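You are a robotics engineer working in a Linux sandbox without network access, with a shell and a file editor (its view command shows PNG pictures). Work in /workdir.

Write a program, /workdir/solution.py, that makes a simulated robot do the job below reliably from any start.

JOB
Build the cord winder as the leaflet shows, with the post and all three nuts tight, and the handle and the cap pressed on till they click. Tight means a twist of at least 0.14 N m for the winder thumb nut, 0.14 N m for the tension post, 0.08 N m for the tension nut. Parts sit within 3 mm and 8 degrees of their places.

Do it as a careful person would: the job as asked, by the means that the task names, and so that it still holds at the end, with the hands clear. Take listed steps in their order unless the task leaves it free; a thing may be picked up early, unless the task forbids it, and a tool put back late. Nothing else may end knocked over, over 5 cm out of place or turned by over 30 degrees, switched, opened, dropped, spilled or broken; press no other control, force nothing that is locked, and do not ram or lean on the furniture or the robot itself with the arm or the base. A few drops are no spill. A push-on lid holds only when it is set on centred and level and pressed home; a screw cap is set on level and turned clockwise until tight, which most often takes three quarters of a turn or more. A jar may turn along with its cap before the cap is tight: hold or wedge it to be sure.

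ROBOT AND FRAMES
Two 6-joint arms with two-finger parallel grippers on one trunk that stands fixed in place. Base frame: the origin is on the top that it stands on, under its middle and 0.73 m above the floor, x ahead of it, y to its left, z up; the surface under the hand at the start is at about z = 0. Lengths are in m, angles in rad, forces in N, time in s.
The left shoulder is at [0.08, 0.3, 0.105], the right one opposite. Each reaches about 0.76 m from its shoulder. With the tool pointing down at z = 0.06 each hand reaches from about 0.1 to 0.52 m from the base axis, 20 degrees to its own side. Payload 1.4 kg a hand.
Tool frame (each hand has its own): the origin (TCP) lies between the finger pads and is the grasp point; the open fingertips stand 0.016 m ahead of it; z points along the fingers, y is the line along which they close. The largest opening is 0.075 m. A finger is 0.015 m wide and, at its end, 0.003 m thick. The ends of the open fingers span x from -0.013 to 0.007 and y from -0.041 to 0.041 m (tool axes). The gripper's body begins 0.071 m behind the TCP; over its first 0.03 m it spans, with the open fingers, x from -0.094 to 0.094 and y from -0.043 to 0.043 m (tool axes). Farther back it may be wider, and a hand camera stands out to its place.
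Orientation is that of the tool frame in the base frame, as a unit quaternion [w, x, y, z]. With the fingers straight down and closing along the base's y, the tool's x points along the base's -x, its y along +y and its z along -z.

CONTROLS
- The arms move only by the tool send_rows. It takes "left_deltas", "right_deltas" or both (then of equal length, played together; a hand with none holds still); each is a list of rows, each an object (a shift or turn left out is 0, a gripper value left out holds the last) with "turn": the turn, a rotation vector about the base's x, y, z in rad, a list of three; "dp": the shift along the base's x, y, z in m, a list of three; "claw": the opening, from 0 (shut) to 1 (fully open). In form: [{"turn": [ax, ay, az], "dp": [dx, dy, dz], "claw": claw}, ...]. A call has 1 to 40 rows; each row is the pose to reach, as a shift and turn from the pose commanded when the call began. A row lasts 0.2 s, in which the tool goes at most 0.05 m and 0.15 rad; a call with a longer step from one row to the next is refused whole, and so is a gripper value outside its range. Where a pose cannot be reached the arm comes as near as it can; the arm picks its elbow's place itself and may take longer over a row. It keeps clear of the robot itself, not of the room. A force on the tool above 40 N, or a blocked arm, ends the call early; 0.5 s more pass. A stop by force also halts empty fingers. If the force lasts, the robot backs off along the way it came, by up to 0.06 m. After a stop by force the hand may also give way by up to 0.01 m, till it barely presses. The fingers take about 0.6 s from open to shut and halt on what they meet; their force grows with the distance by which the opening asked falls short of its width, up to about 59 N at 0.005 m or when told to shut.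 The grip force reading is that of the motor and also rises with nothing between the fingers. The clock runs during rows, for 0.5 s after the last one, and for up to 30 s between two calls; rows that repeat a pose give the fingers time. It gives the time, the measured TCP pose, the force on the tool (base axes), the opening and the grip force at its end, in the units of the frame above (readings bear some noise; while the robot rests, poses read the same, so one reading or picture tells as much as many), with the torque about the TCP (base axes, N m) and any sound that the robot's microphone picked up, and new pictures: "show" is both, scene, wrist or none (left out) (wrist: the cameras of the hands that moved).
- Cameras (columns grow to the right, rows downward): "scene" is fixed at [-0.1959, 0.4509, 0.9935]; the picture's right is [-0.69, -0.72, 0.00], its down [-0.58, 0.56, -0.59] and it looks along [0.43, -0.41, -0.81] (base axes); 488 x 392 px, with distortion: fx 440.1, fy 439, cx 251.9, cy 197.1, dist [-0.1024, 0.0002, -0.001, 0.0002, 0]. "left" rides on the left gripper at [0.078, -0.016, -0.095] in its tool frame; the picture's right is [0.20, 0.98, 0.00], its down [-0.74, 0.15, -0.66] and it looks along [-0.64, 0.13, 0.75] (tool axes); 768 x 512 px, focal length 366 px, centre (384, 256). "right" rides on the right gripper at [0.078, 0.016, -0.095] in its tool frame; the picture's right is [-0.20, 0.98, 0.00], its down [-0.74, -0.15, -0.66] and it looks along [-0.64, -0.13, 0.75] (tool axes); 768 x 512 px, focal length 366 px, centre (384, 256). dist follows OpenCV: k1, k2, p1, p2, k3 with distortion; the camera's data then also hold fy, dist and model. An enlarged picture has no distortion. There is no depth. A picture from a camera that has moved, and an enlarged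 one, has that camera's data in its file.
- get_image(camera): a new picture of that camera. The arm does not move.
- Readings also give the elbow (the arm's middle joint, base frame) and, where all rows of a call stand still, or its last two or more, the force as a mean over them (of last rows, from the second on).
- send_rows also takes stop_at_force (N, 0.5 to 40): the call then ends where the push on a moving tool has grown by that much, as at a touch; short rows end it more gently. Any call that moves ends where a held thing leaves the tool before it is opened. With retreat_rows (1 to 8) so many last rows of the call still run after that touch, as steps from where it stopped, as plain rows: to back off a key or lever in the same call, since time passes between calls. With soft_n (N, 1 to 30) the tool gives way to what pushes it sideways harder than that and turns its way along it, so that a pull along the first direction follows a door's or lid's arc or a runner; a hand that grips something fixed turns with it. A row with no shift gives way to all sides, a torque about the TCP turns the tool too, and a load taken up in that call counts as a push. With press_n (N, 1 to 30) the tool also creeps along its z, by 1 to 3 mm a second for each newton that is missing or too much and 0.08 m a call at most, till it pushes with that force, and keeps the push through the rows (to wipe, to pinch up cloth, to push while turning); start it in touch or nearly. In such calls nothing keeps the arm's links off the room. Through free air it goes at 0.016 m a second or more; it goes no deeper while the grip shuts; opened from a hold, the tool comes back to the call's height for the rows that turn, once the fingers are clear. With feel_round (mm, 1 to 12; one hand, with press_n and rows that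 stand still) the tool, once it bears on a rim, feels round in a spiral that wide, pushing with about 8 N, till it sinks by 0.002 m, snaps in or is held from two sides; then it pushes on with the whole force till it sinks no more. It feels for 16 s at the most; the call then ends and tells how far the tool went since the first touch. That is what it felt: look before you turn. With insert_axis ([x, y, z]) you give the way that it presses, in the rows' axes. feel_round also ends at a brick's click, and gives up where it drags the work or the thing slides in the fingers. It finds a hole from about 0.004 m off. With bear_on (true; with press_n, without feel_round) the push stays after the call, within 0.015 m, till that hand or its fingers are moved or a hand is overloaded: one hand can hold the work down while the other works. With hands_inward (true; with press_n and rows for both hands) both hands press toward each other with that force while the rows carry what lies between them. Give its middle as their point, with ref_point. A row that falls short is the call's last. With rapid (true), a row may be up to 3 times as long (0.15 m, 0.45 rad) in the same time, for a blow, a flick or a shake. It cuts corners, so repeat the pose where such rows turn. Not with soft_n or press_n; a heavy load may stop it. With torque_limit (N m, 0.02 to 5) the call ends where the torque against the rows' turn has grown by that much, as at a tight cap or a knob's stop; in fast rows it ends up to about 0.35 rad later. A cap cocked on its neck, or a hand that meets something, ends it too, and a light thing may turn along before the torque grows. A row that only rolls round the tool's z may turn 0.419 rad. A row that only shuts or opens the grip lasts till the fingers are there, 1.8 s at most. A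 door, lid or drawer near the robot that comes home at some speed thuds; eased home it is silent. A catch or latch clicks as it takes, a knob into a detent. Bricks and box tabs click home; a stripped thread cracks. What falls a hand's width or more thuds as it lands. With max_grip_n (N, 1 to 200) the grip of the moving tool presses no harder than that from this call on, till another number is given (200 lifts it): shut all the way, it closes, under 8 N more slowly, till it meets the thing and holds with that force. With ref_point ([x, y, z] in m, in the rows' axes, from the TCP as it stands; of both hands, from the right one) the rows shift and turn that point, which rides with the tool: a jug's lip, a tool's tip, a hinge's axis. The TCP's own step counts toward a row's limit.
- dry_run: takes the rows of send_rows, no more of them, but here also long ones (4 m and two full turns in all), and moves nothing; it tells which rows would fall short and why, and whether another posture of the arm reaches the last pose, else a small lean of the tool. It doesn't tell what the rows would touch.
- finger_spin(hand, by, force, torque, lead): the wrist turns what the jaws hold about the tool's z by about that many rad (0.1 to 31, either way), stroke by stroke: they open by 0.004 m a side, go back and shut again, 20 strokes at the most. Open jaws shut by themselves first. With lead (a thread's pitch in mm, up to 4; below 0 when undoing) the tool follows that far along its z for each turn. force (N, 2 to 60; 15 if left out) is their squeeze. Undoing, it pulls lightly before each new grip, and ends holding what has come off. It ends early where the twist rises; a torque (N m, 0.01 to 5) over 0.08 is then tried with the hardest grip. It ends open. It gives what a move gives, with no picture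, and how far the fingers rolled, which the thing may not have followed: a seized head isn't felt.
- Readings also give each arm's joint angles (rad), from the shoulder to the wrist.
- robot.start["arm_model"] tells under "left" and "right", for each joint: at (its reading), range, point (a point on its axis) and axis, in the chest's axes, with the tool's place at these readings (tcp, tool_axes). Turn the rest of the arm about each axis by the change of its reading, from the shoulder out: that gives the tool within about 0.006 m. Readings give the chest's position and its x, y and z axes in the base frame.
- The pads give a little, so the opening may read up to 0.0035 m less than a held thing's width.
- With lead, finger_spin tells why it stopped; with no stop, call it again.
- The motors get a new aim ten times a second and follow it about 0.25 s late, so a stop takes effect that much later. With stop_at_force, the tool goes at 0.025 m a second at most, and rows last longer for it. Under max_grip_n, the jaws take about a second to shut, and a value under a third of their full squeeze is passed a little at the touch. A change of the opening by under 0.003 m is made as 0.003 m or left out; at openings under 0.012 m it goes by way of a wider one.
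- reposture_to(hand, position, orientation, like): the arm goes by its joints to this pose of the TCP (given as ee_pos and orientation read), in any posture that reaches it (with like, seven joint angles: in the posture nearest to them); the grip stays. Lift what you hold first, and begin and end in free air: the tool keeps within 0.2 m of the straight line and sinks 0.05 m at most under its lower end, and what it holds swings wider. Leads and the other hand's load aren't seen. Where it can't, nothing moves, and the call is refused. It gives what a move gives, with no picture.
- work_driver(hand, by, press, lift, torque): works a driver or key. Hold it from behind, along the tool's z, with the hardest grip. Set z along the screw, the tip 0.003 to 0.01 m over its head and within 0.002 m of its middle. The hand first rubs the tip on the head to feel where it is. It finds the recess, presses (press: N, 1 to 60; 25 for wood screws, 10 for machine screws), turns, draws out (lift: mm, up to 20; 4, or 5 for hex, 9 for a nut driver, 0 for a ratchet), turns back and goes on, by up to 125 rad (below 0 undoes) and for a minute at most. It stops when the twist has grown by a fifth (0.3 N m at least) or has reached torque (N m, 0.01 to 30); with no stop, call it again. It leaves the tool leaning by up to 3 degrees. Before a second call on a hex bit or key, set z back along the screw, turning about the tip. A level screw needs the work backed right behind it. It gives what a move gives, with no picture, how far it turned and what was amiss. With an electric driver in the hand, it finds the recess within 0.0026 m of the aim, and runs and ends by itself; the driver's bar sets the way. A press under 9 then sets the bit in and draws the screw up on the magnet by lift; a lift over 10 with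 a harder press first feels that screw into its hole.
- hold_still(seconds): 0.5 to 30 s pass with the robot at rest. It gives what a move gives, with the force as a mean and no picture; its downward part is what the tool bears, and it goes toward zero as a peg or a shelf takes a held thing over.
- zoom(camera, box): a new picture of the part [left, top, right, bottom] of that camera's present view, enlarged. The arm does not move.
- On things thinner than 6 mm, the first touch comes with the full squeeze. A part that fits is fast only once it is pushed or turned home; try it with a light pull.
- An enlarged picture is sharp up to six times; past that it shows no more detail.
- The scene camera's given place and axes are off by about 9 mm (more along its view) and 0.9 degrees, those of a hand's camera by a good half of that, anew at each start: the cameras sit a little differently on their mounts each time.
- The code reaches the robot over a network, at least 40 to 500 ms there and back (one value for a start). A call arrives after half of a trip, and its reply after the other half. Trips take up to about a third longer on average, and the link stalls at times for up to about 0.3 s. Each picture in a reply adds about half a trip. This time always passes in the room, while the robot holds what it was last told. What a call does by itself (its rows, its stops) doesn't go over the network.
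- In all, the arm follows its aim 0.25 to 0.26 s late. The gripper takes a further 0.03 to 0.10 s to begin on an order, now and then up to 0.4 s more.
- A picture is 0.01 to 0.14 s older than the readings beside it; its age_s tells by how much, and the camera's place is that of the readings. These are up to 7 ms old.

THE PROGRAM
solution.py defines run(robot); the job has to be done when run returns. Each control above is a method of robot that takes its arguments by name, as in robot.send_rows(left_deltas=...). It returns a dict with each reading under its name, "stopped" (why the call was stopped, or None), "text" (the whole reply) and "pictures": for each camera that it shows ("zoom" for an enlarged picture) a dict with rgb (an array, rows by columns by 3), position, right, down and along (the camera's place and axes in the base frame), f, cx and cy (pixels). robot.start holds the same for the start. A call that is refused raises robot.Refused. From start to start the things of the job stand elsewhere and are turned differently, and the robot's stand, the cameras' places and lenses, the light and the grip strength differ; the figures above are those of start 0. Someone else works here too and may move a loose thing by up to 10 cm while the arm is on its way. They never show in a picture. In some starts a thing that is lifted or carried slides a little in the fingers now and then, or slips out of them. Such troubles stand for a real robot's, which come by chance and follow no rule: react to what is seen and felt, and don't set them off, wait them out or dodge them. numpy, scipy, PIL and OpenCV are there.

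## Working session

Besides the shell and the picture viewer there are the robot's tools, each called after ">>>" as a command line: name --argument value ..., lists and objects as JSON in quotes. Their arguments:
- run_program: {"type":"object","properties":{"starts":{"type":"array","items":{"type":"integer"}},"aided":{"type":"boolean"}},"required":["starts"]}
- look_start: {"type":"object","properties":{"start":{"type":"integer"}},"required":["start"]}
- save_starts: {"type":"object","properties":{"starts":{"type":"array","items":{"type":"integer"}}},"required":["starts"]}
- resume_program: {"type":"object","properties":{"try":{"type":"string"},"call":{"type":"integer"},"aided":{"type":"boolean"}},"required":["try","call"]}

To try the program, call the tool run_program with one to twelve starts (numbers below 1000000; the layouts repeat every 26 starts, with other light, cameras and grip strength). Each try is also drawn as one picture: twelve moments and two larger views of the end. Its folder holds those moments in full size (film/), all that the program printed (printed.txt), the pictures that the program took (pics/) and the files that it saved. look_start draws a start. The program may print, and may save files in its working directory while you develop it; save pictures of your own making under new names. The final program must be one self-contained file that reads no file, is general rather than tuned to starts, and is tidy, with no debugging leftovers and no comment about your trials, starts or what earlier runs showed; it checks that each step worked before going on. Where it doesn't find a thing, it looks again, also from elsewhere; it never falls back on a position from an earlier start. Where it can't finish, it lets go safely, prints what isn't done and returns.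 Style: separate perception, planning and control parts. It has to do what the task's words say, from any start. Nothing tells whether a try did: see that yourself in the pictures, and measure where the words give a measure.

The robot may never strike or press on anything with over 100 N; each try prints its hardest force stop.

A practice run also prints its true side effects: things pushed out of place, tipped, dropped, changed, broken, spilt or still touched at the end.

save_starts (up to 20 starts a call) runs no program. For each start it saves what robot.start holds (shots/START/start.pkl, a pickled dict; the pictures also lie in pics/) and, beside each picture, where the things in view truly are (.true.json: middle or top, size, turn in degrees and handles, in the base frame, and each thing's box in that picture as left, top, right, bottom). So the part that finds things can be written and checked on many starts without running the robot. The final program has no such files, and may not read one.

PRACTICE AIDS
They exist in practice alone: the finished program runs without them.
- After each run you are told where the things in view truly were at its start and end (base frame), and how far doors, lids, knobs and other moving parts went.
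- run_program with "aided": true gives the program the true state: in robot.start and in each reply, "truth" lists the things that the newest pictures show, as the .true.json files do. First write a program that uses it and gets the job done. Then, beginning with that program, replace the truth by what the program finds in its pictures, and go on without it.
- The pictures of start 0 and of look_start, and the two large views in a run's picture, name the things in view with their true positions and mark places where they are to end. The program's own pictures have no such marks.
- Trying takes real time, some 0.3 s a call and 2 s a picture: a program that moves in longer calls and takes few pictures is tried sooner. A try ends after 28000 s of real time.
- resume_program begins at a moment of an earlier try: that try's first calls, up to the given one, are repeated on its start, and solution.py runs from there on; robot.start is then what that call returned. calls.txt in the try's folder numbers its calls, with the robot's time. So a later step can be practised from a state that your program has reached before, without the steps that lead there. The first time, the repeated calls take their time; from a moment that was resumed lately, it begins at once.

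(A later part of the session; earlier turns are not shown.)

```bash
cd /workdir; grep -n "^def \|^class " src/f_finding.py src/b_mesh.py src/d_picture.py | cut -d: -f3 | cut -d'(' -f1 | cut -d' ' -f2 | tr '\n' ' '; sed -n '/^def hiding/,$p' src/f_finding.py | head -230
```

```text
Thing hiding tone_slopes outline_search box_sides fit_in_view find_plate sight_plate find_board find_leaflet coarse_pitch fit_closely turns_to_try level_under ground_of holders_near along_sight resting_guesses leaning_guesses at_rest sunk bore_contrast fit_part search_part refit_part fit_seated fit_load ring lathe cylinder prism rounded_box box tube stadium on_end hexagon blocks_of gear_outline Mesh Picture sample direction_bins Edges Fit fit_edges slide_search def hiding(view, things, point, radius):
    """The hand and the things that may hide something within a radius of a point, with their poses in the camera's axes."""
    eye, back = view.camera[:3, 3], inv(view.camera)
    sight = np.linspace(point, eye, 24)
    real = [thing for thing in things if thing.mesh not in (LOW_THINGS, TALL_THINGS)]
    near = [thing for thing in real if thing.mesh.distance(apply(inv(thing.pose), sight)).min() < radius + 8 * MM]
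    return view.hand_parts + [(thing.mesh, back @ thing.pose) for thing in near]


def tone_slopes(view, weights, z):
    """Seen from above, which way a mix of the tones rises at each cell, with a length of at most one."""
    clear = ~view.hand_mask(view.picture, 8)
    tone = view.from_above(cv2.blur(view.picture.tones() @ np.float32(weights), (3, 3)), SEARCH_GRID, z)
    known = cv2.erode(view.from_above(clear.astype(np.float32), SEARCH_GRID, z), np.ones((5, 5))) > 0.99
    slopes = np.array(np.gradient(cv2.GaussianBlur(tone, (0, 0), 1.2)))
    return slopes / np.sqrt((slopes ** 2).sum(0) + 0.02 ** 2) * known, known


def outline_search(views, sides, weights, z, yaws, count):
    """The likeliest level poses of a thing whose sides, each two ends and a weight, have more of a tone to their left."""
    slopes, known = (sum(part) for part in zip(*(tone_slopes(view, weights, z) for view in views)))
    slopes = (slopes / np.maximum(known, 1)).astype(np.float32)
    points = np.vstack([np.linspace(a, b, int(np.linalg.norm(np.subtract(b, a)) / 2)) * MM for a, b, _ in sides])
    lefts = np.vstack([np.tile(weight * unit([a[1] - b[1], b[0] - a[0]]), (int(np.linalg.norm(np.subtract(b, a)) / 2), 1))
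                       for a, b, weight in sides])
    half = int(np.linalg.norm(points, axis=1).max() / SEARCH_GRID.pitch) + 2
    found = []
    for yaw in yaws:
        R = rot(yaw * EZ)[:2, :2]
        kernels = np.zeros((2 * half + 1, 2 * half + 1, 2), np.float32)
        np.add.at(kernels, tuple(np.round(points @ R.T / SEARCH_GRID.pitch).astype(int).T + half), lefts @ R.T)
        score = sum(cv2.filter2D(slopes[i], -1, kernels[..., i], borderType=cv2.BORDER_CONSTANT) for i in range(2))
        cell = np.unravel_index(score.argmax(), score.shape)
        found.append((score[cell] / len(points), upright(SEARCH_GRID.x[cell], SEARCH_GRID.y[cell], 0, yaw)))
    return sorted(found, key=lambda item: -item[0])[:count]


def box_sides(half_x, half_y):
    corners = [(half_x, half_y), (-half_x, half_y), (-half_x, -half_y), (half_x, -half_y)]
    return [(corners[i - 1], corners[i], 1) for i in range(4)]


def fit_in_view(view, mesh, place, spread, reaches, picture=None, others=(), count=400):
    """Fit a mesh that is thought to be at a place in the world; spread is in the camera's axes."""
    T = inv(view.camera) @ place
    return fit_edges(picture or view.picture, mesh, T, T, spread, [*view.hand_parts, *others], reaches, count)


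def find_plate(view):
    """The plate's fit in a view whose pose may be off by some degrees, or None."""
    spread = in_axes(view.camera[:3, :3].T, spread_of(20 * MM, 4 * DEG))
    middle = pose([-PLATE.centre[0], 0, 0])
    places = outline_search([view], box_sides(142.7, 47.9), [0, 0, -1], PLATE_TOP * MM, np.arange(0, 180, 4) * DEG, 2)
    fits = [fit_in_view(view, PLATE, place @ upright(0, 0, 0, turn) @ middle, spread, (16, 12, 8, 5, 3, 2, 2), count=600)
            for score, place in places for turn in (0, np.pi) if score > 0.2]
    return max((fit for fit in fits if fit.support > 0.55 and fit.visible > 0.5),
               key=lambda fit: fit.support * fit.visible, default=None)


def sight_plate(calibration, view, others=()):
    """Improve the calibration with the plate's edges in a view. Tells whether they were found."""
    plate = calibration.plate
    doubt = None if plate is None else calibration.doubt(view, plate[:3, 3])
    if doubt is None or np.trace(doubt[:3, :3]) > (9 * MM) ** 2:
        fit = find_plate(view)
        if fit is not None and plate is not None:
            miss = difference(fit.pose, inv(view.camera) @ plate)
            fit = fit if miss @ np.linalg.solve(doubt + spread_of(4 * MM, DEG), miss) < 40 else None
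    else:
        pixels = 3 * np.sqrt(np.trace(doubt[:2, :2])) * view.picture.f / np.linalg.norm(plate[:3, 3] - view.camera[:3, 3])
        reaches = np.geomspace(np.clip(pixels, 5, 18), 2, 5)
        fit = fit_in_view(view, PLATE, plate, 9 * doubt, reaches, others=others, count=800)
    if fit is None or fit.support < 0.5 or fit.visible < 0.15:
        return False
    calibration.add(view, fit)
    return True


def find_board(views):
    """The board's pose, or None."""
    best, most = None, 0.0
    for score, place in outline_search(views, box_sides(92.3, 112.7), [0, 1, 1], BOARD_TOP * MM, np.arange(0, 180, 4) * DEG, 3):
        for view in sorted(views, key=lambda view: np.linalg.norm(view.pixels(place[:3, 3]) - view.picture.centre))[:3]:
            spread = in_axes(view.camera[:3, :3].T, spread_of([10 * MM, 10 * MM, 3 * MM], [0.5 * DEG, 0.5 * DEG, 4 * DEG]))
            fits = [fit_in_view(view, BOARD, place @ upright(0, 0, 0, turn), spread, (12, 8, 5, 3, 2, 2), count=600)
                    for turn in (0, np.pi)]
            fit = max(fits, key=lambda fit: fit.support)
            if score > 0.15 and fit.support > 0.4 and fit.visible > 0.6 and fit.support * fit.visible > most:
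                best, most = view.camera @ fit.pose, fit.support * fit.visible
    return None if best is None else upright(*best[:2, 3], 0, azimuth(best[:3, 0]))


def find_leaflet(views):
    """The pose of the leaflet's stand, from its white face against the table, or None."""
    rim = np.array([(x, 0, 0, 1) for x in np.linspace(-195, 195, 14)]
                   + [(side * 211, y, -side, 0) for side in (1, -1) for y in np.linspace(20, 160, 5)])
    images = [(view, view.picture.tones() @ np.float32([1, 0, -2]), view.hand_mask(view.picture, 8)) for view in views]

    def scores(places, offset):
        poses = hinged(twist(EZ), places[:, 2])
        poses[:, :2, 3] = places[:, :2]
        pairs = np.vstack([np.c_[rim[:, :2] + sign * offset * rim[:, 2:], np.zeros(len(rim))] for sign in (1, -1)]) * MM
        points = apply_each(poses @ LEAFLET_FACE, pairs).astype(np.float32)
        total, count = 0.0, 1e-3
        for view, whiteness, hand in images:
            pixels = view.pixels(points)
            u, v = np.clip(pixels, 0, view.picture.bounds[1]).astype(int).transpose(2, 0, 1)
            seen = np.logical_and(*np.split(view.picture.contains(pixels) & ~hand[v, u], 2, axis=1))
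            total = total + seen * np.tanh(np.subtract(*np.split(whiteness[v, u], 2, axis=1)) / 0.4)
            count = count + seen
        return (total / np.maximum(count, 1)).mean(1)

    found = []
    for yaw in np.arange(-155, -24, 5) * DEG:
        places = lattice(np.arange(0.3, 0.8, 0.02), np.arange(-0.5, 0.5, 0.02), [yaw])
        merit = scores(places, 20)
        found.append((merit.max(), places[merit.argmax()]))
    refined = []
    for _, place in sorted(found, key=lambda item: -item[0])[:4]:
        for offset in (12, 6, 4):
            steps = np.linspace(-1.5, 1.5, 7) * offset
            places = place + lattice(steps * MM, steps * MM, steps * 0.25 * DEG)
            merit = scores(places, offset)
            place = places[merit.argmax()]
        refined.append((merit.max(), place))
    merit, (x, y, yaw) = max(refined, key=lambda item: item[0])
    return upright(x, y, 0, yaw) if merit > 0.4 else None


def coarse_pitch(mesh):
    return np.clip(mesh.size / 34, 0.25 * MM, 0.9 * MM)


def fit_closely(picture, mesh, T, prior, spread, others):
    """Fit a part whose pose T is right within about two millimetres; all is in the camera's axes."""
    for pitch, reaches in ((coarse_pitch(mesh), (6, 4, 3)), (coarse_pitch(mesh) / 2.4, (5, 3.5, 2.5, 2.5))):
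        window = picture.around(apply(T, mesh.centre), mesh.size + 10 * pitch, pitch)
        fit = fit_edges(window, mesh, T, prior, spread, others, reaches, 300)
        T = fit.pose
    return fit


def turns_to_try(kind, T):
    """The turns about the vertical that give a part in the pose T a new look."""
    if abs(T[2, 2]) > 0.98:
        steps = {0: 1, 18: 4, 60: 8, 180: 16, 360: 56}[round(kind.period / DEG)]
        return np.arange(steps) * kind.period / steps
    steps = 2 * int(np.clip(kind.height / MM / 1.8, 8, 40))
    return full_circle(steps)[:steps // 2 if kind.reversible else steps]


def level_under(things, point):
    """The height of the plate or the board at a point, or else of the table."""
    for mesh, top in ((PLATE, PLATE_TOP), (BOARD, BOARD_TOP)):
        for thing in things:
            if thing.mesh is mesh and mesh.distance(apply(inv(thing.pose), [[*point[:2], 5 * MM]]))[0] < 0:
                return top * MM
    return 0.0


def ground_of(part, things):
    """The height of what a part lies on; under a disc on its peg that is the board."""
    bottom = part.kind.bottom(part.pose)
    return max(min(level_under(things, part.middle), bottom), bottom - 10 * MM)


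def holders_near(things, kind, point, radius):
    """The poses in which the board's holders near a point keep a part of a kind."""
    poses = [thing.pose @ T for thing in things if thing.mesh is BOARD for held, T in HOLDERS if held is kind]
    return [T for T in poses if np.linalg.norm((T[:3, 3] - point)[:2]) < radius]


def along_sight(view, T, point, rise):
    """T moved along the line of sight through a point till it lies higher by rise."""
    sight = point - view.camera[:3, 3]
    return shifted(T, sight * rise / min(sight[2], -0.02))


def resting_guesses(view, kind, point, things):
    """For each way to rest, the poses that a part could have with its middle on the line of sight through a point."""
    for rest in kind.rests:
        T = shifted(rest, point - apply(rest, kind.mesh.centre))
        raised = along_sight(view, T, point, BOARD_TOP * MM - kind.bottom(T))
        T = along_sight(view, T, point, level_under(things, apply(raised, kind.mesh.centre)) - kind.bottom(T))
        yield hinged(twist(EZ, apply(T, kind.mesh.centre)), turns_to_try(kind, T)) @ T
    for T in holders_near(things, kind, point, 20 * MM):
        yield [T]


def leaning_guesses(view, kind, point, things):
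    """The same for a part that is propped up by something else."""
    for tilt in np.array([16, 32, 48, 70, 110, 132, 148, 164][:4 if kind.reversible else 8]) * DEG:
        T = pose(rotation=rot(tilt * EX))
        T = shifted(T, point - apply(T, kind.mesh.centre))
        T = along_sight(view, T, point, level_under(things, point) - kind.bottom(T))
        yield hinged(twist(EZ, apply(T, kind.mesh.centre)), full_circle(int(8 + 16 * np.sin(tilt)))) @ T


def at_rest(view, kind, T, things):
    """The resting pose that is next to T as the view sees it, or None."""
    down, middle = -T[2, :3], apply(T, kind.mesh.centre)
    holders = [H for H in holders_near(things, kind, middle, 7 * MM) if H[:3, 2] @ T[:3, 2] > 0.9]
    rest = holders[0] if holders else min(kind.rests, key=lambda rest: kind.apart(down, -rest[2, :3]))
    if kind.apart(down, -rest[2, :3]) > 10 * DEG:
        return None
    face = -rest[2, :3]
    if not kind.sides:
        face = np.r_[unit(down[:2]) * np.linalg.norm(face[:2]), abs(face[2]) * np.sign(down[2]) if kind.reversible else face[2]]
    T = turned(T, swing_between(T[:3, :3] @ face, -EZ), middle)
    raised = along_sight(view, T, middle, BOARD_TOP * MM - kind.bottom(T))
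    levels = [kind.bottom(rest)] if holders else [level_under(things, p) for p in (apply(raised, kind.mesh.centre), middle)]
    level = min(levels, key=lambda level: abs(level - kind.bottom(T)))
    return along_sight(view, T, middle, level - kind.bottom(T))


def sunk(kind, T, things):
    """How deep a part would be in the table, the plate or the board."""
    skin = apply(T, kind.skin[:, :3])
    fixtures = [thing for thing in things if thing.mesh in (PLATE, BOARD)]
    return -min([kind.bottom(T)] + [thing.mesh.distance(apply(inv(thing.pose), skin)).min() for thing in fixtures])


def bore_contrast(picture, kind, T):
    """How uneven the end that faces the camera looks, and how squarely it faces it."""
    facing = -T[:3, 2] @ unit(T[:3, 3])
    spots = np.vstack([ring(radius, (facing > 0) * kind.height / MM, 16) for radius in (1, 2.2, 3.4, 5, 6)]) * MM
    lightness = np.log(sample(cv2.GaussianBlur(picture.rgb, (0, 0), 2), picture.project(apply(T, spots))).sum(-1) + 15.0)
    plane = np.c_[spots[:, :2], np.ones(len(spots))]
    return np.std(lightness - plane @ np.linalg.lstsq(plane, lightness, rcond=None)[0]), facing
```

```bash
cd /workdir && wc -l src/*.py && cat src/g_planning.py
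```

```text
   246 src/a_geometry.py
   167 src/b_mesh.py
   188 src/c_models.py
   194 src/d_picture.py
   199 src/e_calibration.py
   341 src/f_finding.py
   209 src/f_scanning.py
   475 src/g_planning.py
   217 src/h_control.py
   167 src/i_rig.py
   179 src/i_survey.py
   272 src/j_skills.py
   367 src/k_job.py
  3221 total


# ======================================================================================
# Planning: free space, routes, grasps and places
# ======================================================================================

LEANS = np.array([0, 8, 16, 24, 30, 33, 36, 40, 45, 50, 56, -8, -16, -24, -32, -37, -41, -45, -52]) * DEG
CLEAR_SIGHT = unit([0, -0.38, 1])  # in a hand camera's axes: midway between the fingertips and the picture's edge


class Room:
    """The table and everything that is known to stand on it."""

    HORIZON = 30 * MM

    def __init__(self, things=()):
        self.things = list(things)

    def without(self, *things):
        return Room(thing for thing in self.things if thing not in things)

    def gaps(self, centres, radii, horizon):
        """The gap between each sphere and the nearest thing, as far as a horizon."""
        gaps, radii = np.full(len(centres), horizon), np.broadcast_to(radii, len(centres))
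        squares = np.einsum("ij,ij->i", centres, centres)
        for thing in self.things:
            middle, reach = thing.middle, thing.mesh.size + horizon
            near = np.flatnonzero(squares - 2 * np.einsum("ij,j->i", centres, middle) + middle @ middle < (radii + reach) ** 2)
            if len(near):
                distances = thing.mesh.distance(apply(inv(thing.pose), centres[near])) - radii[near]
                gaps[near] = np.minimum(gaps[near], distances)
        return gaps

    def gaps_of(self, spheres):
        """For each set of spheres (x, y, z, radius), the least gap to a thing."""
        return self.gaps(spheres[..., :3].reshape(-1, 3), spheres[..., 3].ravel(), self.HORIZON).reshape(spheres.shape[:-1]).min(-1)

    def clearance(self, spheres):
        """The same, counting the table too."""
        return np.minimum(self.gaps_of(spheres), (spheres[..., 2] - spheres[..., 3]).min(-1))


def placed_spheres(poses, spheres):
    centres = apply_each(poses, spheres[:, :3])
    return np.concatenate([centres, np.broadcast_to(spheres[:, 3:], (*centres.shape[:-1], 1))], -1)


def backed_off(hand, lift, draw=0.0):
    """A hand's pose raised by lift and drawn back along its fingers."""
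    return shifted(hand, lift * EZ - draw * hand[..., :3, 2])


class Body:
    """One arm in the room, with its fingers at some gap and perhaps a load, given as spheres in the hand's frame."""

    LEVERS = np.array([0.45, 0.45, 0.4, 0.25, 0.2, 0.14])
    HIGH = np.array([-0.2, 0.12, -0.12, 0.0])
    MARGIN, JOINT_MARGIN = 16 * MM, 0.04

    def __init__(self, arm, room, gap, load=None):
        self.arm, self.room = arm, room
        self.spheres = hand_spheres(gap) if load is None else np.vstack([hand_spheres(gap), load])

    def clearance(self, q):
        links = self.arm.links(q)
        spheres = [placed_spheres(links[..., i, :, :], group) for i, group in ARM_SPHERES.items()]
        return self.room.clearance(np.concatenate([*spheres, placed_spheres(self.arm.hand(q), self.spheres)], -2))

    def reaches(self, q):
        return self.arm.kinematics.margin(q) > self.JOINT_MARGIN

    def approach_cost(self, hands, lift, draw=0.0, needed=0.0):
        """What it costs to come to each of the hand's poses, along the fingers by draw and then down by lift.

        It is infinite where it cannot be done."""
        way = [backed_off(hands, height) for height in (0, *np.arange(6 * MM, lift, 12 * MM), lift)]
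        way += [backed_off(hands, lift, share * draw) for share in (0.5, 1) if draw]
        q = self.arm.solve(np.stack(way, 1))
        margins = self.arm.kinematics.margin(q).min(1)
        costs, able = np.full(len(hands), np.inf), margins > self.JOINT_MARGIN
        if able.any():
            able[able] = self.clearance(q[able, 0]) > needed
        if able.any():
            gaps = self.clearance(q[able, 1:]).min(1)
            tight = np.maximum(1 - gaps / (7 * MM), 0)
            costs[able] = np.where(gaps > needed, 0.1 / margins[able] + 4 * tight ** 2, np.inf)
        return costs

    def length(self, path):
        return np.linalg.norm(np.diff(path, axis=0) * self.LEVERS, axis=1).sum()

    def is_free(self, a, b, ends, growth=0.15):
        """Whether the joints can run straight from a to b; near some ends the gap may be as small as it is there."""
        q = np.linspace(a, b, int(self.length([a, b]) / (12 * MM)) + 2)
        needed = np.full(len(q), self.MARGIN)
        for end, gap in ends:
            needed = np.minimum(needed, gap - 1.5 * MM + growth * np.linalg.norm((q - end) * self.LEVERS, axis=1))
        return (self.clearance(q) >= needed).all()

    def ways_out(self, q, ends):
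        """Free ways from q: straight up, and from there on toward the folded pose. Their tops join the ends."""
        ways, rise, here = [], [q], [(q, self.clearance(q))]
        for lift in (0, 25, 50, 75, 110):
            top = self.arm.solve(shifted(self.arm.hand(q), lift * MM * EZ)) if lift else q
            if lift and not (self.reaches(top) and self.is_free(q, top, here, 0.0)):
                break
            rise = [q, top] if lift else rise
            ways.append(rise)
            ends.append((top, self.clearance(top)))
            for share in (0.35, 0.7, 1.0):
                folded = top + share * np.r_[0, self.HIGH - top[1:5], 0]
                if not self.is_free(top, folded, ends):
                    break
                ways.append([*rise, folded])
        return ways

    def route(self, start, goal):
        """Joint angles to pass through, the goal included, or None."""
        ends = [(q, self.clearance(q)) for q in (start, goal)]
        if self.is_free(start, goal, ends):
            return [goal]
        outs, ins = (self.ways_out(q, ends) for q in (start, goal))
        pairs = sorted(((a, b) for a in outs for b in ins),
                       key=lambda pair: self.length([*pair[0], *pair[1][::-1]]) + 0.03 * (len(pair[0]) + len(pair[1])))
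        for a, b in pairs[:30] + pairs[30::4]:
            if self.is_free(a[-1], b[-1], ends):
                return [*a[1:], *b[::-1]]
        random = np.random.default_rng(0)
        for _ in range(150):
            a, b = (ways[random.integers(len(ways))] for ways in (outs, ins))
            via = (a[-1] + b[-1]) / 2 + random.normal(0, [0.3, 0.3, 0.3, 0.4, 0.5, 1.0])
            if self.reaches(via) and self.is_free(a[-1], via, ends) and self.is_free(via, b[-1], ends):
                return [*a[1:], via, *b[::-1]]
        return None


class Grasp:
    """A pose of the hand in a part's frame, and the width of the part between the fingers."""

    PAD, THIN = np.array([0, 0, 10 * MM]), 6 * MM
    ROOM_TO_TAKE, ROOM_TO_LEAVE, OVER_GROUND = (13 * MM, 7 * MM), 6 * MM, 1.5 * MM

    def __init__(self, kind, hand, width, cost=0.0):
        self.kind, self.hand, self.width, self.cost = kind, hand, width, cost

    @property
    def lean(self):
        """The angle between the fingers and the part's downward axis."""
        return np.pi - tilt_of(self.hand)

    @property
    def span(self):
        """The gap that open fingers need; more than the width where they stand askew to the part."""
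        return self.width + 22 * MM * (abs(self.hand[2, 1]) > 0.2)

    @property
    def load(self):
        return placed_spheres(inv(self.hand), self.kind.skin)

    @property
    def key(self):
        """The same for grasps that differ only by a turn that the part allows."""
        rows = self.hand[:3] if self.kind.sides else self.hand[2]
        return (self.width, *np.round(rows * [15, 15, 15, 300]).ravel())

    def closed(self, hand=None):
        """The grasp once the fingers, from this or another pose, have brought the part's axis midway between them."""
        hand = self.hand if hand is None else hand
        pad = apply(hand, self.PAD)
        hand = turned(hand, swing_between(hand[:3, 1], hand[:3, 1] * [1, 1, 0]), pad)
        return Grasp(self.kind, shifted(hand, -(pad @ hand[:3, 1]) * hand[:3, 1]), self.width, self.cost)


def closing_directions(part, waist, awkward):
    R = part.pose[:3, :3]
    if part.kind.sides:
        directions = [R @ heading(angle * DEG) for angle in part.kind.sides[waist]]
        return [d for d in directions if abs(d[2]) < 0.5]
    level = np.cross(R[:, 2], EZ)
    if np.linalg.norm(level) > 0.55:
        rolls = [0, 18, -18, 30, -30, 42, -42][:7 if part.kind.waists[waist, 0] < Grasp.THIN / 2 else 3]
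        variants = lattice([0, 30, -30], rolls) * DEG if awkward else [(0, 0)]
        return [rot(skew * EZ) @ rot(roll * R[:, 2]) @ unit(sign * level) for sign in (1, -1) for skew, roll in variants]
    directions = [unit(np.cross(R[:, 2], heading(angle))) for angle in full_circle(24)]
    return [d for d in directions if abs(d[2]) < 0.3]


def grasps_of(part, ground=0.0, awkward=False):
    """The ways in which the fingers fit round a part as it lies over a ground; the awkward ones turn it as they close."""
    kind, T, grasps = part.kind, part.pose, []
    back, rise = inv(T), T[2, 2]
    for waist, (radius, low, high) in enumerate(kind.waists):
        if 2 * radius < Grasp.THIN and not awkward:
            continue
        heights = [low + 6 * MM] if rise > 0.8 else [high - 6 * MM] if rise < -0.8 else np.linspace(low + 5 * MM, high - 3 * MM, 3)
        if kind.reversible and abs(rise) < 0.8:
            heights = [*heights[::2], *(kind.height - heights[::2])]
        for closing in closing_directions(part, waist, awkward):
            down = -T[:3, 2] * np.sign(rise) if abs(rise) > 0.8 else unit(closing * closing[2] - EZ)
            for lean in LEANS:
                along = rot(closing * lean) @ down
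                R = np.c_[np.cross(closing, along), closing, along]
                for height in heights:
                    hand = back @ pose(apply(T, height * EZ) - R @ Grasp.PAD, R)
                    if rise > 0.6:
                        hand = shifted(hand, max(low - apply(hand, FINGER_TIP)[:, 2].min(), 0) * EZ)
                    lowest = apply(T @ hand, FINGER_TIP)[:, 2].min() - abs(closing[2]) * (radius + 8 * MM)
                    hand = shifted(hand, max(ground + Grasp.OVER_GROUND - lowest, 0) * back[:3, 2])
                    cost = 2.0 * waist + (lean / (50 * DEG)) ** 2 + 6 * abs(closing[2]) + 4 * abs(hand[2, 1])
                    grasps.append(Grasp(kind, hand, 2 * radius, cost))
    return grasps


def room_below(part, grasp, gap, ground):
    """How far open fingers could sink from a grasp before they meet the ground or a ledge of the part."""
    tips = apply(part.pose @ grasp.hand, np.vstack([FINGER_TIP + sign * (gap / 2 + 1.5 * MM) * EY for sign in (1, -1)]))
    depths = [depth for depth in np.arange(0, 6, 0.5) * MM if part.mesh.distance(apply(inv(part.pose), tips - depth * EZ)).min() < 0]
    return min([tips[:, 2].min() - ground, *depths])


class Taking:
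    """A grasp that an arm can come down on, with the gap to which it opens."""

    LIFT, DRAW = 15 * MM, 23 * MM

    def __init__(self, arm, grasp, gap, cost):
        self.arm, self.grasp, self.gap, self.cost = arm, grasp, gap, cost


def takings_of(arm, room, part, grasps):
    """The grasps that the arm can make, the cheapest first."""
    found, others = [], room.without(part)
    for span in {grasp.span for grasp in grasps}:
        waiting = [grasp for grasp in grasps if grasp.span == span]
        for extra, spare in enumerate(Grasp.ROOM_TO_TAKE):
            if not waiting:
                break
            gap = min(span + spare, FULL_OPENING)
            hands = part.pose @ np.array([grasp.hand for grasp in waiting])
            costs = Body(arm, others, gap).approach_cost(hands, Taking.LIFT, Taking.DRAW)
            for i in np.flatnonzero(costs < np.inf):
                touches = part.mesh.distance(apply(waiting[i].hand, hand_spheres(gap)[:, :3])).min() < 1.5 * MM
                if touches or others.clearance(placed_spheres(hands[i], hand_spheres(waiting[i].width))) < -MM:
                    costs[i] = np.inf
            found += [Taking(arm, g, gap, g.cost + cost + 1.5 * extra) for g, cost in zip(waiting, costs) if cost < np.inf]
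            waiting = [g for g, cost in zip(waiting, costs) if cost > 2]
    return sorted(found, key=lambda taking: taking.cost)


def shove_along(arm, room, part, ground, way):
    """The place behind a part, as a Taking, from which the shut fingers can slide it along a way; or None."""
    leans, rolls = lattice([0, 14, 26, 35, 42, 47, 52], np.arange(-105, 106, 15)).T * DEG
    hands = upright(0, 0, 0, azimuth(part.middle - arm.kinematics.origin)) @ hinged(twist(EY), -leans) @ hinged(twist(EZ), rolls)
    hands = hands @ pose(rotation=Kinematics.TOOL[:3, :3])
    spheres, forward = hand_spheres(0.0), unit(way)
    tips = placed_spheres(hands, spheres[spheres[:, 2] > 14 * MM])
    hands[:, :3, 3] = [*part.middle[:2], ground + Grasp.OVER_GROUND] - np.c_[tips[..., :2].mean(1), (tips[..., 2] - tips[..., 3]).min(1)]
    for _ in range(40):
        hands[Room([part]).gaps_of(placed_spheres(hands, spheres)) < 4 * MM, :3, 3] -= 2.5 * MM * forward
    costs = Body(arm, room, 0.0).approach_cost(hands, Taking.LIFT, Taking.DRAW) + 3 * leans + 1 - np.abs(hands[:, :3, 1] @ forward)
    body = Body(arm, room.without(part), 0.0)
    for i in np.argsort(costs)[:np.isfinite(costs).sum()]:
        q = arm.solve(np.array([shifted(hands[i], share * way) for share in np.linspace(0, 1.1, 12)]))
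        if body.reaches(q).all() and body.clearance(q).min() > -0.5 * MM:
            return Taking(arm, Grasp(part.kind, inv(part.pose) @ hands[i], 0.0), 0.0, costs[i])
    return None


class Goal:
    """Poses in which a part may be left, each with a cost, and the lift from which it has to come down on them."""

    def __init__(self, poses, costs, lift):
        self.poses, self.costs, self.lift = poses, np.broadcast_to(costs, len(poses)), lift

    def best(self, arm, room, grasp, needed=0.0):
        """The cost and the pose of the best way to leave a part so held, with a gap that is needed to other things."""
        hands = self.poses @ grasp.hand
        leans = np.pi - tilt_of(hands)
        costs = np.where(leans < 65 * DEG, self.costs + 2 * (leans / (50 * DEG)) ** 2, np.inf)
        body, least, best = Body(arm, room, grasp.width + Grasp.ROOM_TO_LEAVE), np.inf, None
        for batch in np.array_split(np.argsort(costs), len(costs) // 60 + 1):
            batch = batch[costs[batch] < least]
            if len(batch):
                totals = costs[batch] + body.approach_cost(hands[batch], self.lift, needed=needed)
                if totals.min() < least:
                    least, best = totals.min(), self.poses[batch[totals.argmin()]]
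        return least, best


def strains_at(arms, spots):
    """How hard it is for each of the arms to work at each of the spots."""
    return np.array([((np.linalg.norm((spots - arm.kinematics.origin)[:, :2], axis=1) - 0.31) / 0.14) ** 4 for arm in arms])


def ways_to_ease(room, arms, part):
    """The level shifts by which a part is free to slide to a roomier or nearer place, the best first."""
    ways = np.array([[0, 0, 0], *(length * MM * heading(angle) for angle in full_circle(24) for length in (25, 45, 65, 85))])
    poses = np.array([[shifted(part.pose, share * way) for share in np.linspace(0, 1, 12)] for way in ways])
    gaps = room.gaps_of(placed_spheres(poses, part.kind.skin))
    rolling = (1 - np.abs(unit(ways) @ part.pose[:3, 2])) * (abs(part.pose[2, 2]) < 0.5)
    around = room.gaps(part.middle + ways, 0.0, 70 * MM)
    costs = strains_at(arms, part.middle + ways).min(0) + 10 * (1 - around / (70 * MM)) ** 2
    good = (gaps.min(1) > min(gaps[0, 0], 2 * MM) - 1.5 * MM) & (costs < costs[0] - 0.5)
    return ways[good][np.argsort((costs + 2 * rolling)[good])]


def free_spots(room, ground, arms, part, count=8):
    """Roomy places within the outline of ground points that one of the arms reaches with ease, and their costs."""
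    faces = ConvexHull(ground[:, :2]).equations
    spots = lattice(np.arange(0.1, 0.62, 0.02), np.arange(-0.56, 0.57, 0.02), [8 * MM])
    spots = spots[(spots[:, :2] @ faces[:, :2].T + faces[:, 2]).max(1) < 0]
    gaps = room.gaps(spots, np.linalg.norm(part.mesh.vertices[:, :2], axis=1).max(), 70 * MM)
    costs = np.where(gaps > 14 * MM, (1 - gaps / (70 * MM)) ** 2 * 6, np.inf) + np.linalg.norm(spots - part.middle, axis=1)
    strains = strains_at(arms, spots)
    costs, chosen = costs + np.min(strains, 0), []
    ranks = costs + 2.0 * (np.max(strains, 0) > 1.5)
    while len(chosen) < count and ranks.min() < 14:
        chosen.append((spots[ranks.argmin()] * [1, 1, 0], costs[ranks.argmin()]))
        distances = np.linalg.norm(spots - spots[ranks.argmin()], axis=1)
        ranks = np.where(distances < 0.05, np.inf, ranks + 1.5 * (distances < 0.15))
    return chosen


class Layover:
    """Places on the table where a part can be left, no further from upright than it is, each with a cost."""

    TURNS, LIFT = hinged(twist(EZ), full_circle(12)), 35 * MM

    def __init__(self, part, spots, shaky=False):
        self.kind = kind = part.kind
        most = max(tilt_of(part.pose), min(tilt_of(rest) for rest in kind.rests if not self.is_shaky(rest))) + 25 * DEG
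        self.rests = [self.settled(kind, rest) for rest in kind.rests if tilt_of(rest) < most and (shaky or not self.is_shaky(rest))]
        self.places = np.array([shifted(self.TURNS, spot) for spot, _ in spots]).reshape(-1, 4, 4)
        self.costs = [np.repeat([cost + 12 * self.is_shaky(rest) for _, cost in spots], len(self.TURNS)) for rest in self.rests]

    def is_shaky(self, rest):
        return not self.kind.stands and abs(rest[2, 2]) > 0.9

    @staticmethod
    def settled(kind, T):
        """The pose on the table with its middle over the origin and, if the part is round, its axis leaning toward x."""
        if not kind.sides:
            T = turned(T, -azimuth(T[:3, 2]) * EZ)
        return kind.grounded(shifted(T, -apply(T, kind.mesh.centre)), 0.0)

    def look_ahead(self, rooms, goal_for):
        """Add to each place what it costs to take the part on from there; rooms holds the room of each arm."""
        for rest, costs in zip(self.rests, self.costs):
            grasps = {grasp.key: grasp for grasp in grasps_of(Thing(self.kind.mesh, rest, self.kind))}.values()
            grasps = [g for g in grasps if Room().clearance(placed_spheres(rest @ g.hand, hand_spheres(g.width))) > MM]
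            onward = np.full(len(costs), np.inf)
            for arm, room in rooms.items():
                ways = [(g.cost + goal_for(g).best(arm, room, g)[0], g) for g in grasps]
                for cost, g in sorted((way for way in ways if way[0] < np.inf), key=lambda way: way[0])[:10]:
                    body = Body(arm, room, min(g.width + Grasp.ROOM_TO_TAKE[0], FULL_OPENING))
                    onward = np.minimum(onward, cost + body.approach_cost(self.places @ rest @ g.hand, Taking.LIFT, Taking.DRAW, MM))
            onward = onward.reshape(-1, len(self.TURNS))
            if abs(rest[2, 2]) > 0.98 and not self.kind.sides:
                onward[:] = onward.min(1, keepdims=True)
            costs += (onward + sum(np.isinf(np.roll(onward, step, 1)) for step in (1, -1))).ravel()
        return self

    def goal_for(self, grasp):
        """The poses for a part so held: in a rest, or so near it that it drops into it."""
        kind, closing, poses, totals = self.kind, grasp.hand[:3, 1], [np.eye(4)[None]], [[np.inf]]
        for rest, costs in zip(self.rests, self.costs):
            tilts = [tilt_of(rest), np.pi - tilt_of(rest)][:1 + kind.reversible]
            downs = [-rest[2, :3]] if kind.sides else [rot(unit(closing * [1, 1, 0]) * sign * tilt) @ -EZ for tilt in tilts
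                                                       for sign in ((1, -1) if np.sin(tilt) > 0.1 else (1,))]
            for down in downs:
                lean = angle_between(down, grasp.hand[:3, 2])
                slacks = (0, 4, -4, 8, -8) if lean > 35 * DEG and not self.is_shaky(rest) else (0,)
                for slack in slacks if abs(down @ closing) < 0.2 and lean < 60 * DEG else ():
                    T = pose(rotation=rot(swing_between(rot(closing * slack * DEG) @ down, -EZ)))
                    if angle_between(T[:3, :3] @ grasp.hand[:3, 2], -EZ) < min(lean + 1e-3, 54 * DEG):
                        poses.append(self.places @ self.settled(kind, T))
                        totals.append(costs + (slack / 5) ** 2)
        return Goal(np.concatenate(poses), np.concatenate(totals), self.LIFT)


def plan_transfer(rooms, takings, goal_for):
    """The cheapest of the takings, counting the way to leave the part; goal_for gives the Goal for a grasp."""
    best, least, known = None, np.inf, {}
    for taking in takings:
        if taking.cost >= least:
            break
        held = taking.grasp.closed()
        key = taking.arm.side, held.key
        if key not in known:
            known[key] = goal_for(held).best(taking.arm, rooms[taking.arm], held)[0]
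        if taking.cost + known[key] < least:
            best, least = taking, taking.cost + known[key]
    return least, best


def plan_fetching(rooms, part, takings, goal_for, spots):
    """The first move on the way to a goal: a taking, and the layover on the table that it leads to, if one is needed."""
    plans, layover = [], None
    for moves in range(1, 5):
        cost, taking = plan_transfer(rooms, takings, goal_for)
        plans.append((cost + 2 * moves, taking, layover))
        if min(plan[0] for plan in plans) < 7 + 6 * moves or not takings or not spots or moves == 4:
            break
        layover = Layover(part, spots, shaky=True).look_ahead(rooms, goal_for)
        goal_for = layover.goal_for
    return min(plans, key=lambda plan: plan[0])


def random_postures(arm, count=20000):
    """Joint angles with the hand well over the table and its camera looking down."""
    low, high = [-2.0, -0.7, -0.6, -1.7, -0.9, -1.95], [2.0, 0.9, 0.8, -0.08, 0.9, 1.95]
    q = np.random.default_rng(1).uniform(low, high, (count, 6))
    hands = np.concatenate([arm.hand(batch) for batch in np.array_split(q, 20)])
    return q[(hands[:, 2, 3] > 0.09) & (hands[:, 2, 3] < 0.42) & ((hands @ arm.mount)[:, 2, 2] < -0.45)]


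def sharpness(view, q, points):
    """For each posture and point, the pixels to a millimetre of table; zero where the hand's camera would not see it."""
    cameras = view.arm.camera(q)
    seen = apply_each(inv(cameras), points)
    pixels = view.picture.project(seen)
    u, v = np.clip(pixels, 0, view.picture.bounds[1]).astype(int).transpose(2, 0, 1)
    clear = view.picture.contains(pixels, 20) & (seen[..., 2] > 0.05) & ~view.hand_mask(view.picture, 16)[v, u]
    distances = np.linalg.norm(seen, axis=-1)
    steepness = (cameras[:, None, 2, 3] - points[:, 2]) / distances
    return clear * (steepness > 0.45) * view.picture.f * MM / distances * np.sqrt(np.abs(steepness))


def viewing_postures(body, start, point, radius, avoid=(), axis=None):
    """Joint angles that give a near, slanting and unhindered view of a point, the best first.

    avoid: directions not to look from. axis: a level direction along which to look, if it can be done."""
    arm = body.arm
    lean, side, roll, distances = lattice([-0.5, -0.25, 0, 0.25, 0.5, 0.8], [-0.6, -0.3, 0, 0.3, 0.6], np.linspace(-1.9, 1.9, 9),
                                          [0.19, 0.23, 0.28, 0.35]).T
    hands = upright(*point, azimuth(point - arm.kinematics.origin)) @ hinged(twist(EY), -lean) @ hinged(twist(EX), side)
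    hands = hands @ hinged(twist(EZ), roll) @ pose(rotation=Kinematics.TOOL[:3, :3])
    targets = apply(arm.mount, CLEAR_SIGHT * distances[:, None])
    hands[:, :3, 3] -= np.einsum("nij,nj->ni", hands[:, :3, :3], targets)
    q = arm.solve(hands)
    able = body.reaches(q) & (hands[:, 2, 3] > 0.08)
    q, distances, directions = q[able], distances[able], unit((hands[able] @ arm.mount)[:, :3, 3] - point)
    costs = (np.arccos(directions[:, 2]) / (38 * DEG) - 1) ** 2 * 3 + 8 * np.abs(distances - 4.2 * radius)
    costs += np.linalg.norm((q - start) * Body.LEVERS, axis=1)
    for direction in avoid:
        costs += 4 * np.maximum(directions @ direction - 0.5, 0)
    if axis is not None:
        costs += 8 * np.maximum(0.55 - np.abs(directions @ axis), 0)
    lines = point + directions[:, None] * np.linspace(radius + 12 * MM, 0.17, 12)[:, None]
    gaps = body.room.gaps(lines.reshape(-1, 3), 0.0, Room.HORIZON).reshape(-1, 12).min(1)
    return q[np.argsort(costs + 3 * np.maximum(1 - gaps / min(radius, 15 * MM), 0))]


def screwing_arcs(body, hand, axis, needed):
    """The unbroken ranges of turns about a vertical axis through which the hand can go, each as lowest and highest."""
    turns = np.arange(-6.3, 6.3, 0.05)
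    q = body.arm.solve(hinged(twist(EZ, axis), turns) @ hand)
    free = body.arm.kinematics.margin(q) > 0.08
    free[free] = body.clearance(q[free]) > needed
    return [(turns[span][0], turns[span][-1]) for span, in ndimage.find_objects(ndimage.label(free)[0])]


def arc_nearest(arcs, least=40 * DEG):
    """Of the arcs that are not shorter than least, the one nearest to no turn at all, or None."""
    return min((arc for arc in arcs if arc[1] - arc[0] > least), key=lambda arc: max(arc[0], -arc[1]), default=None)


def first_reachable(body, start, postures, tries=12):
    """The route to the first of the postures that is clear of everything and can be got to, or None."""
    for batch in np.array_split(postures, len(postures) // 60 + 1):
        for q in batch[body.clearance(batch) > Body.MARGIN + 4 * MM] if len(batch) else ():
            route, tries = body.route(start, q), tries - 1
            if route or not tries:
                return route
    return None
```

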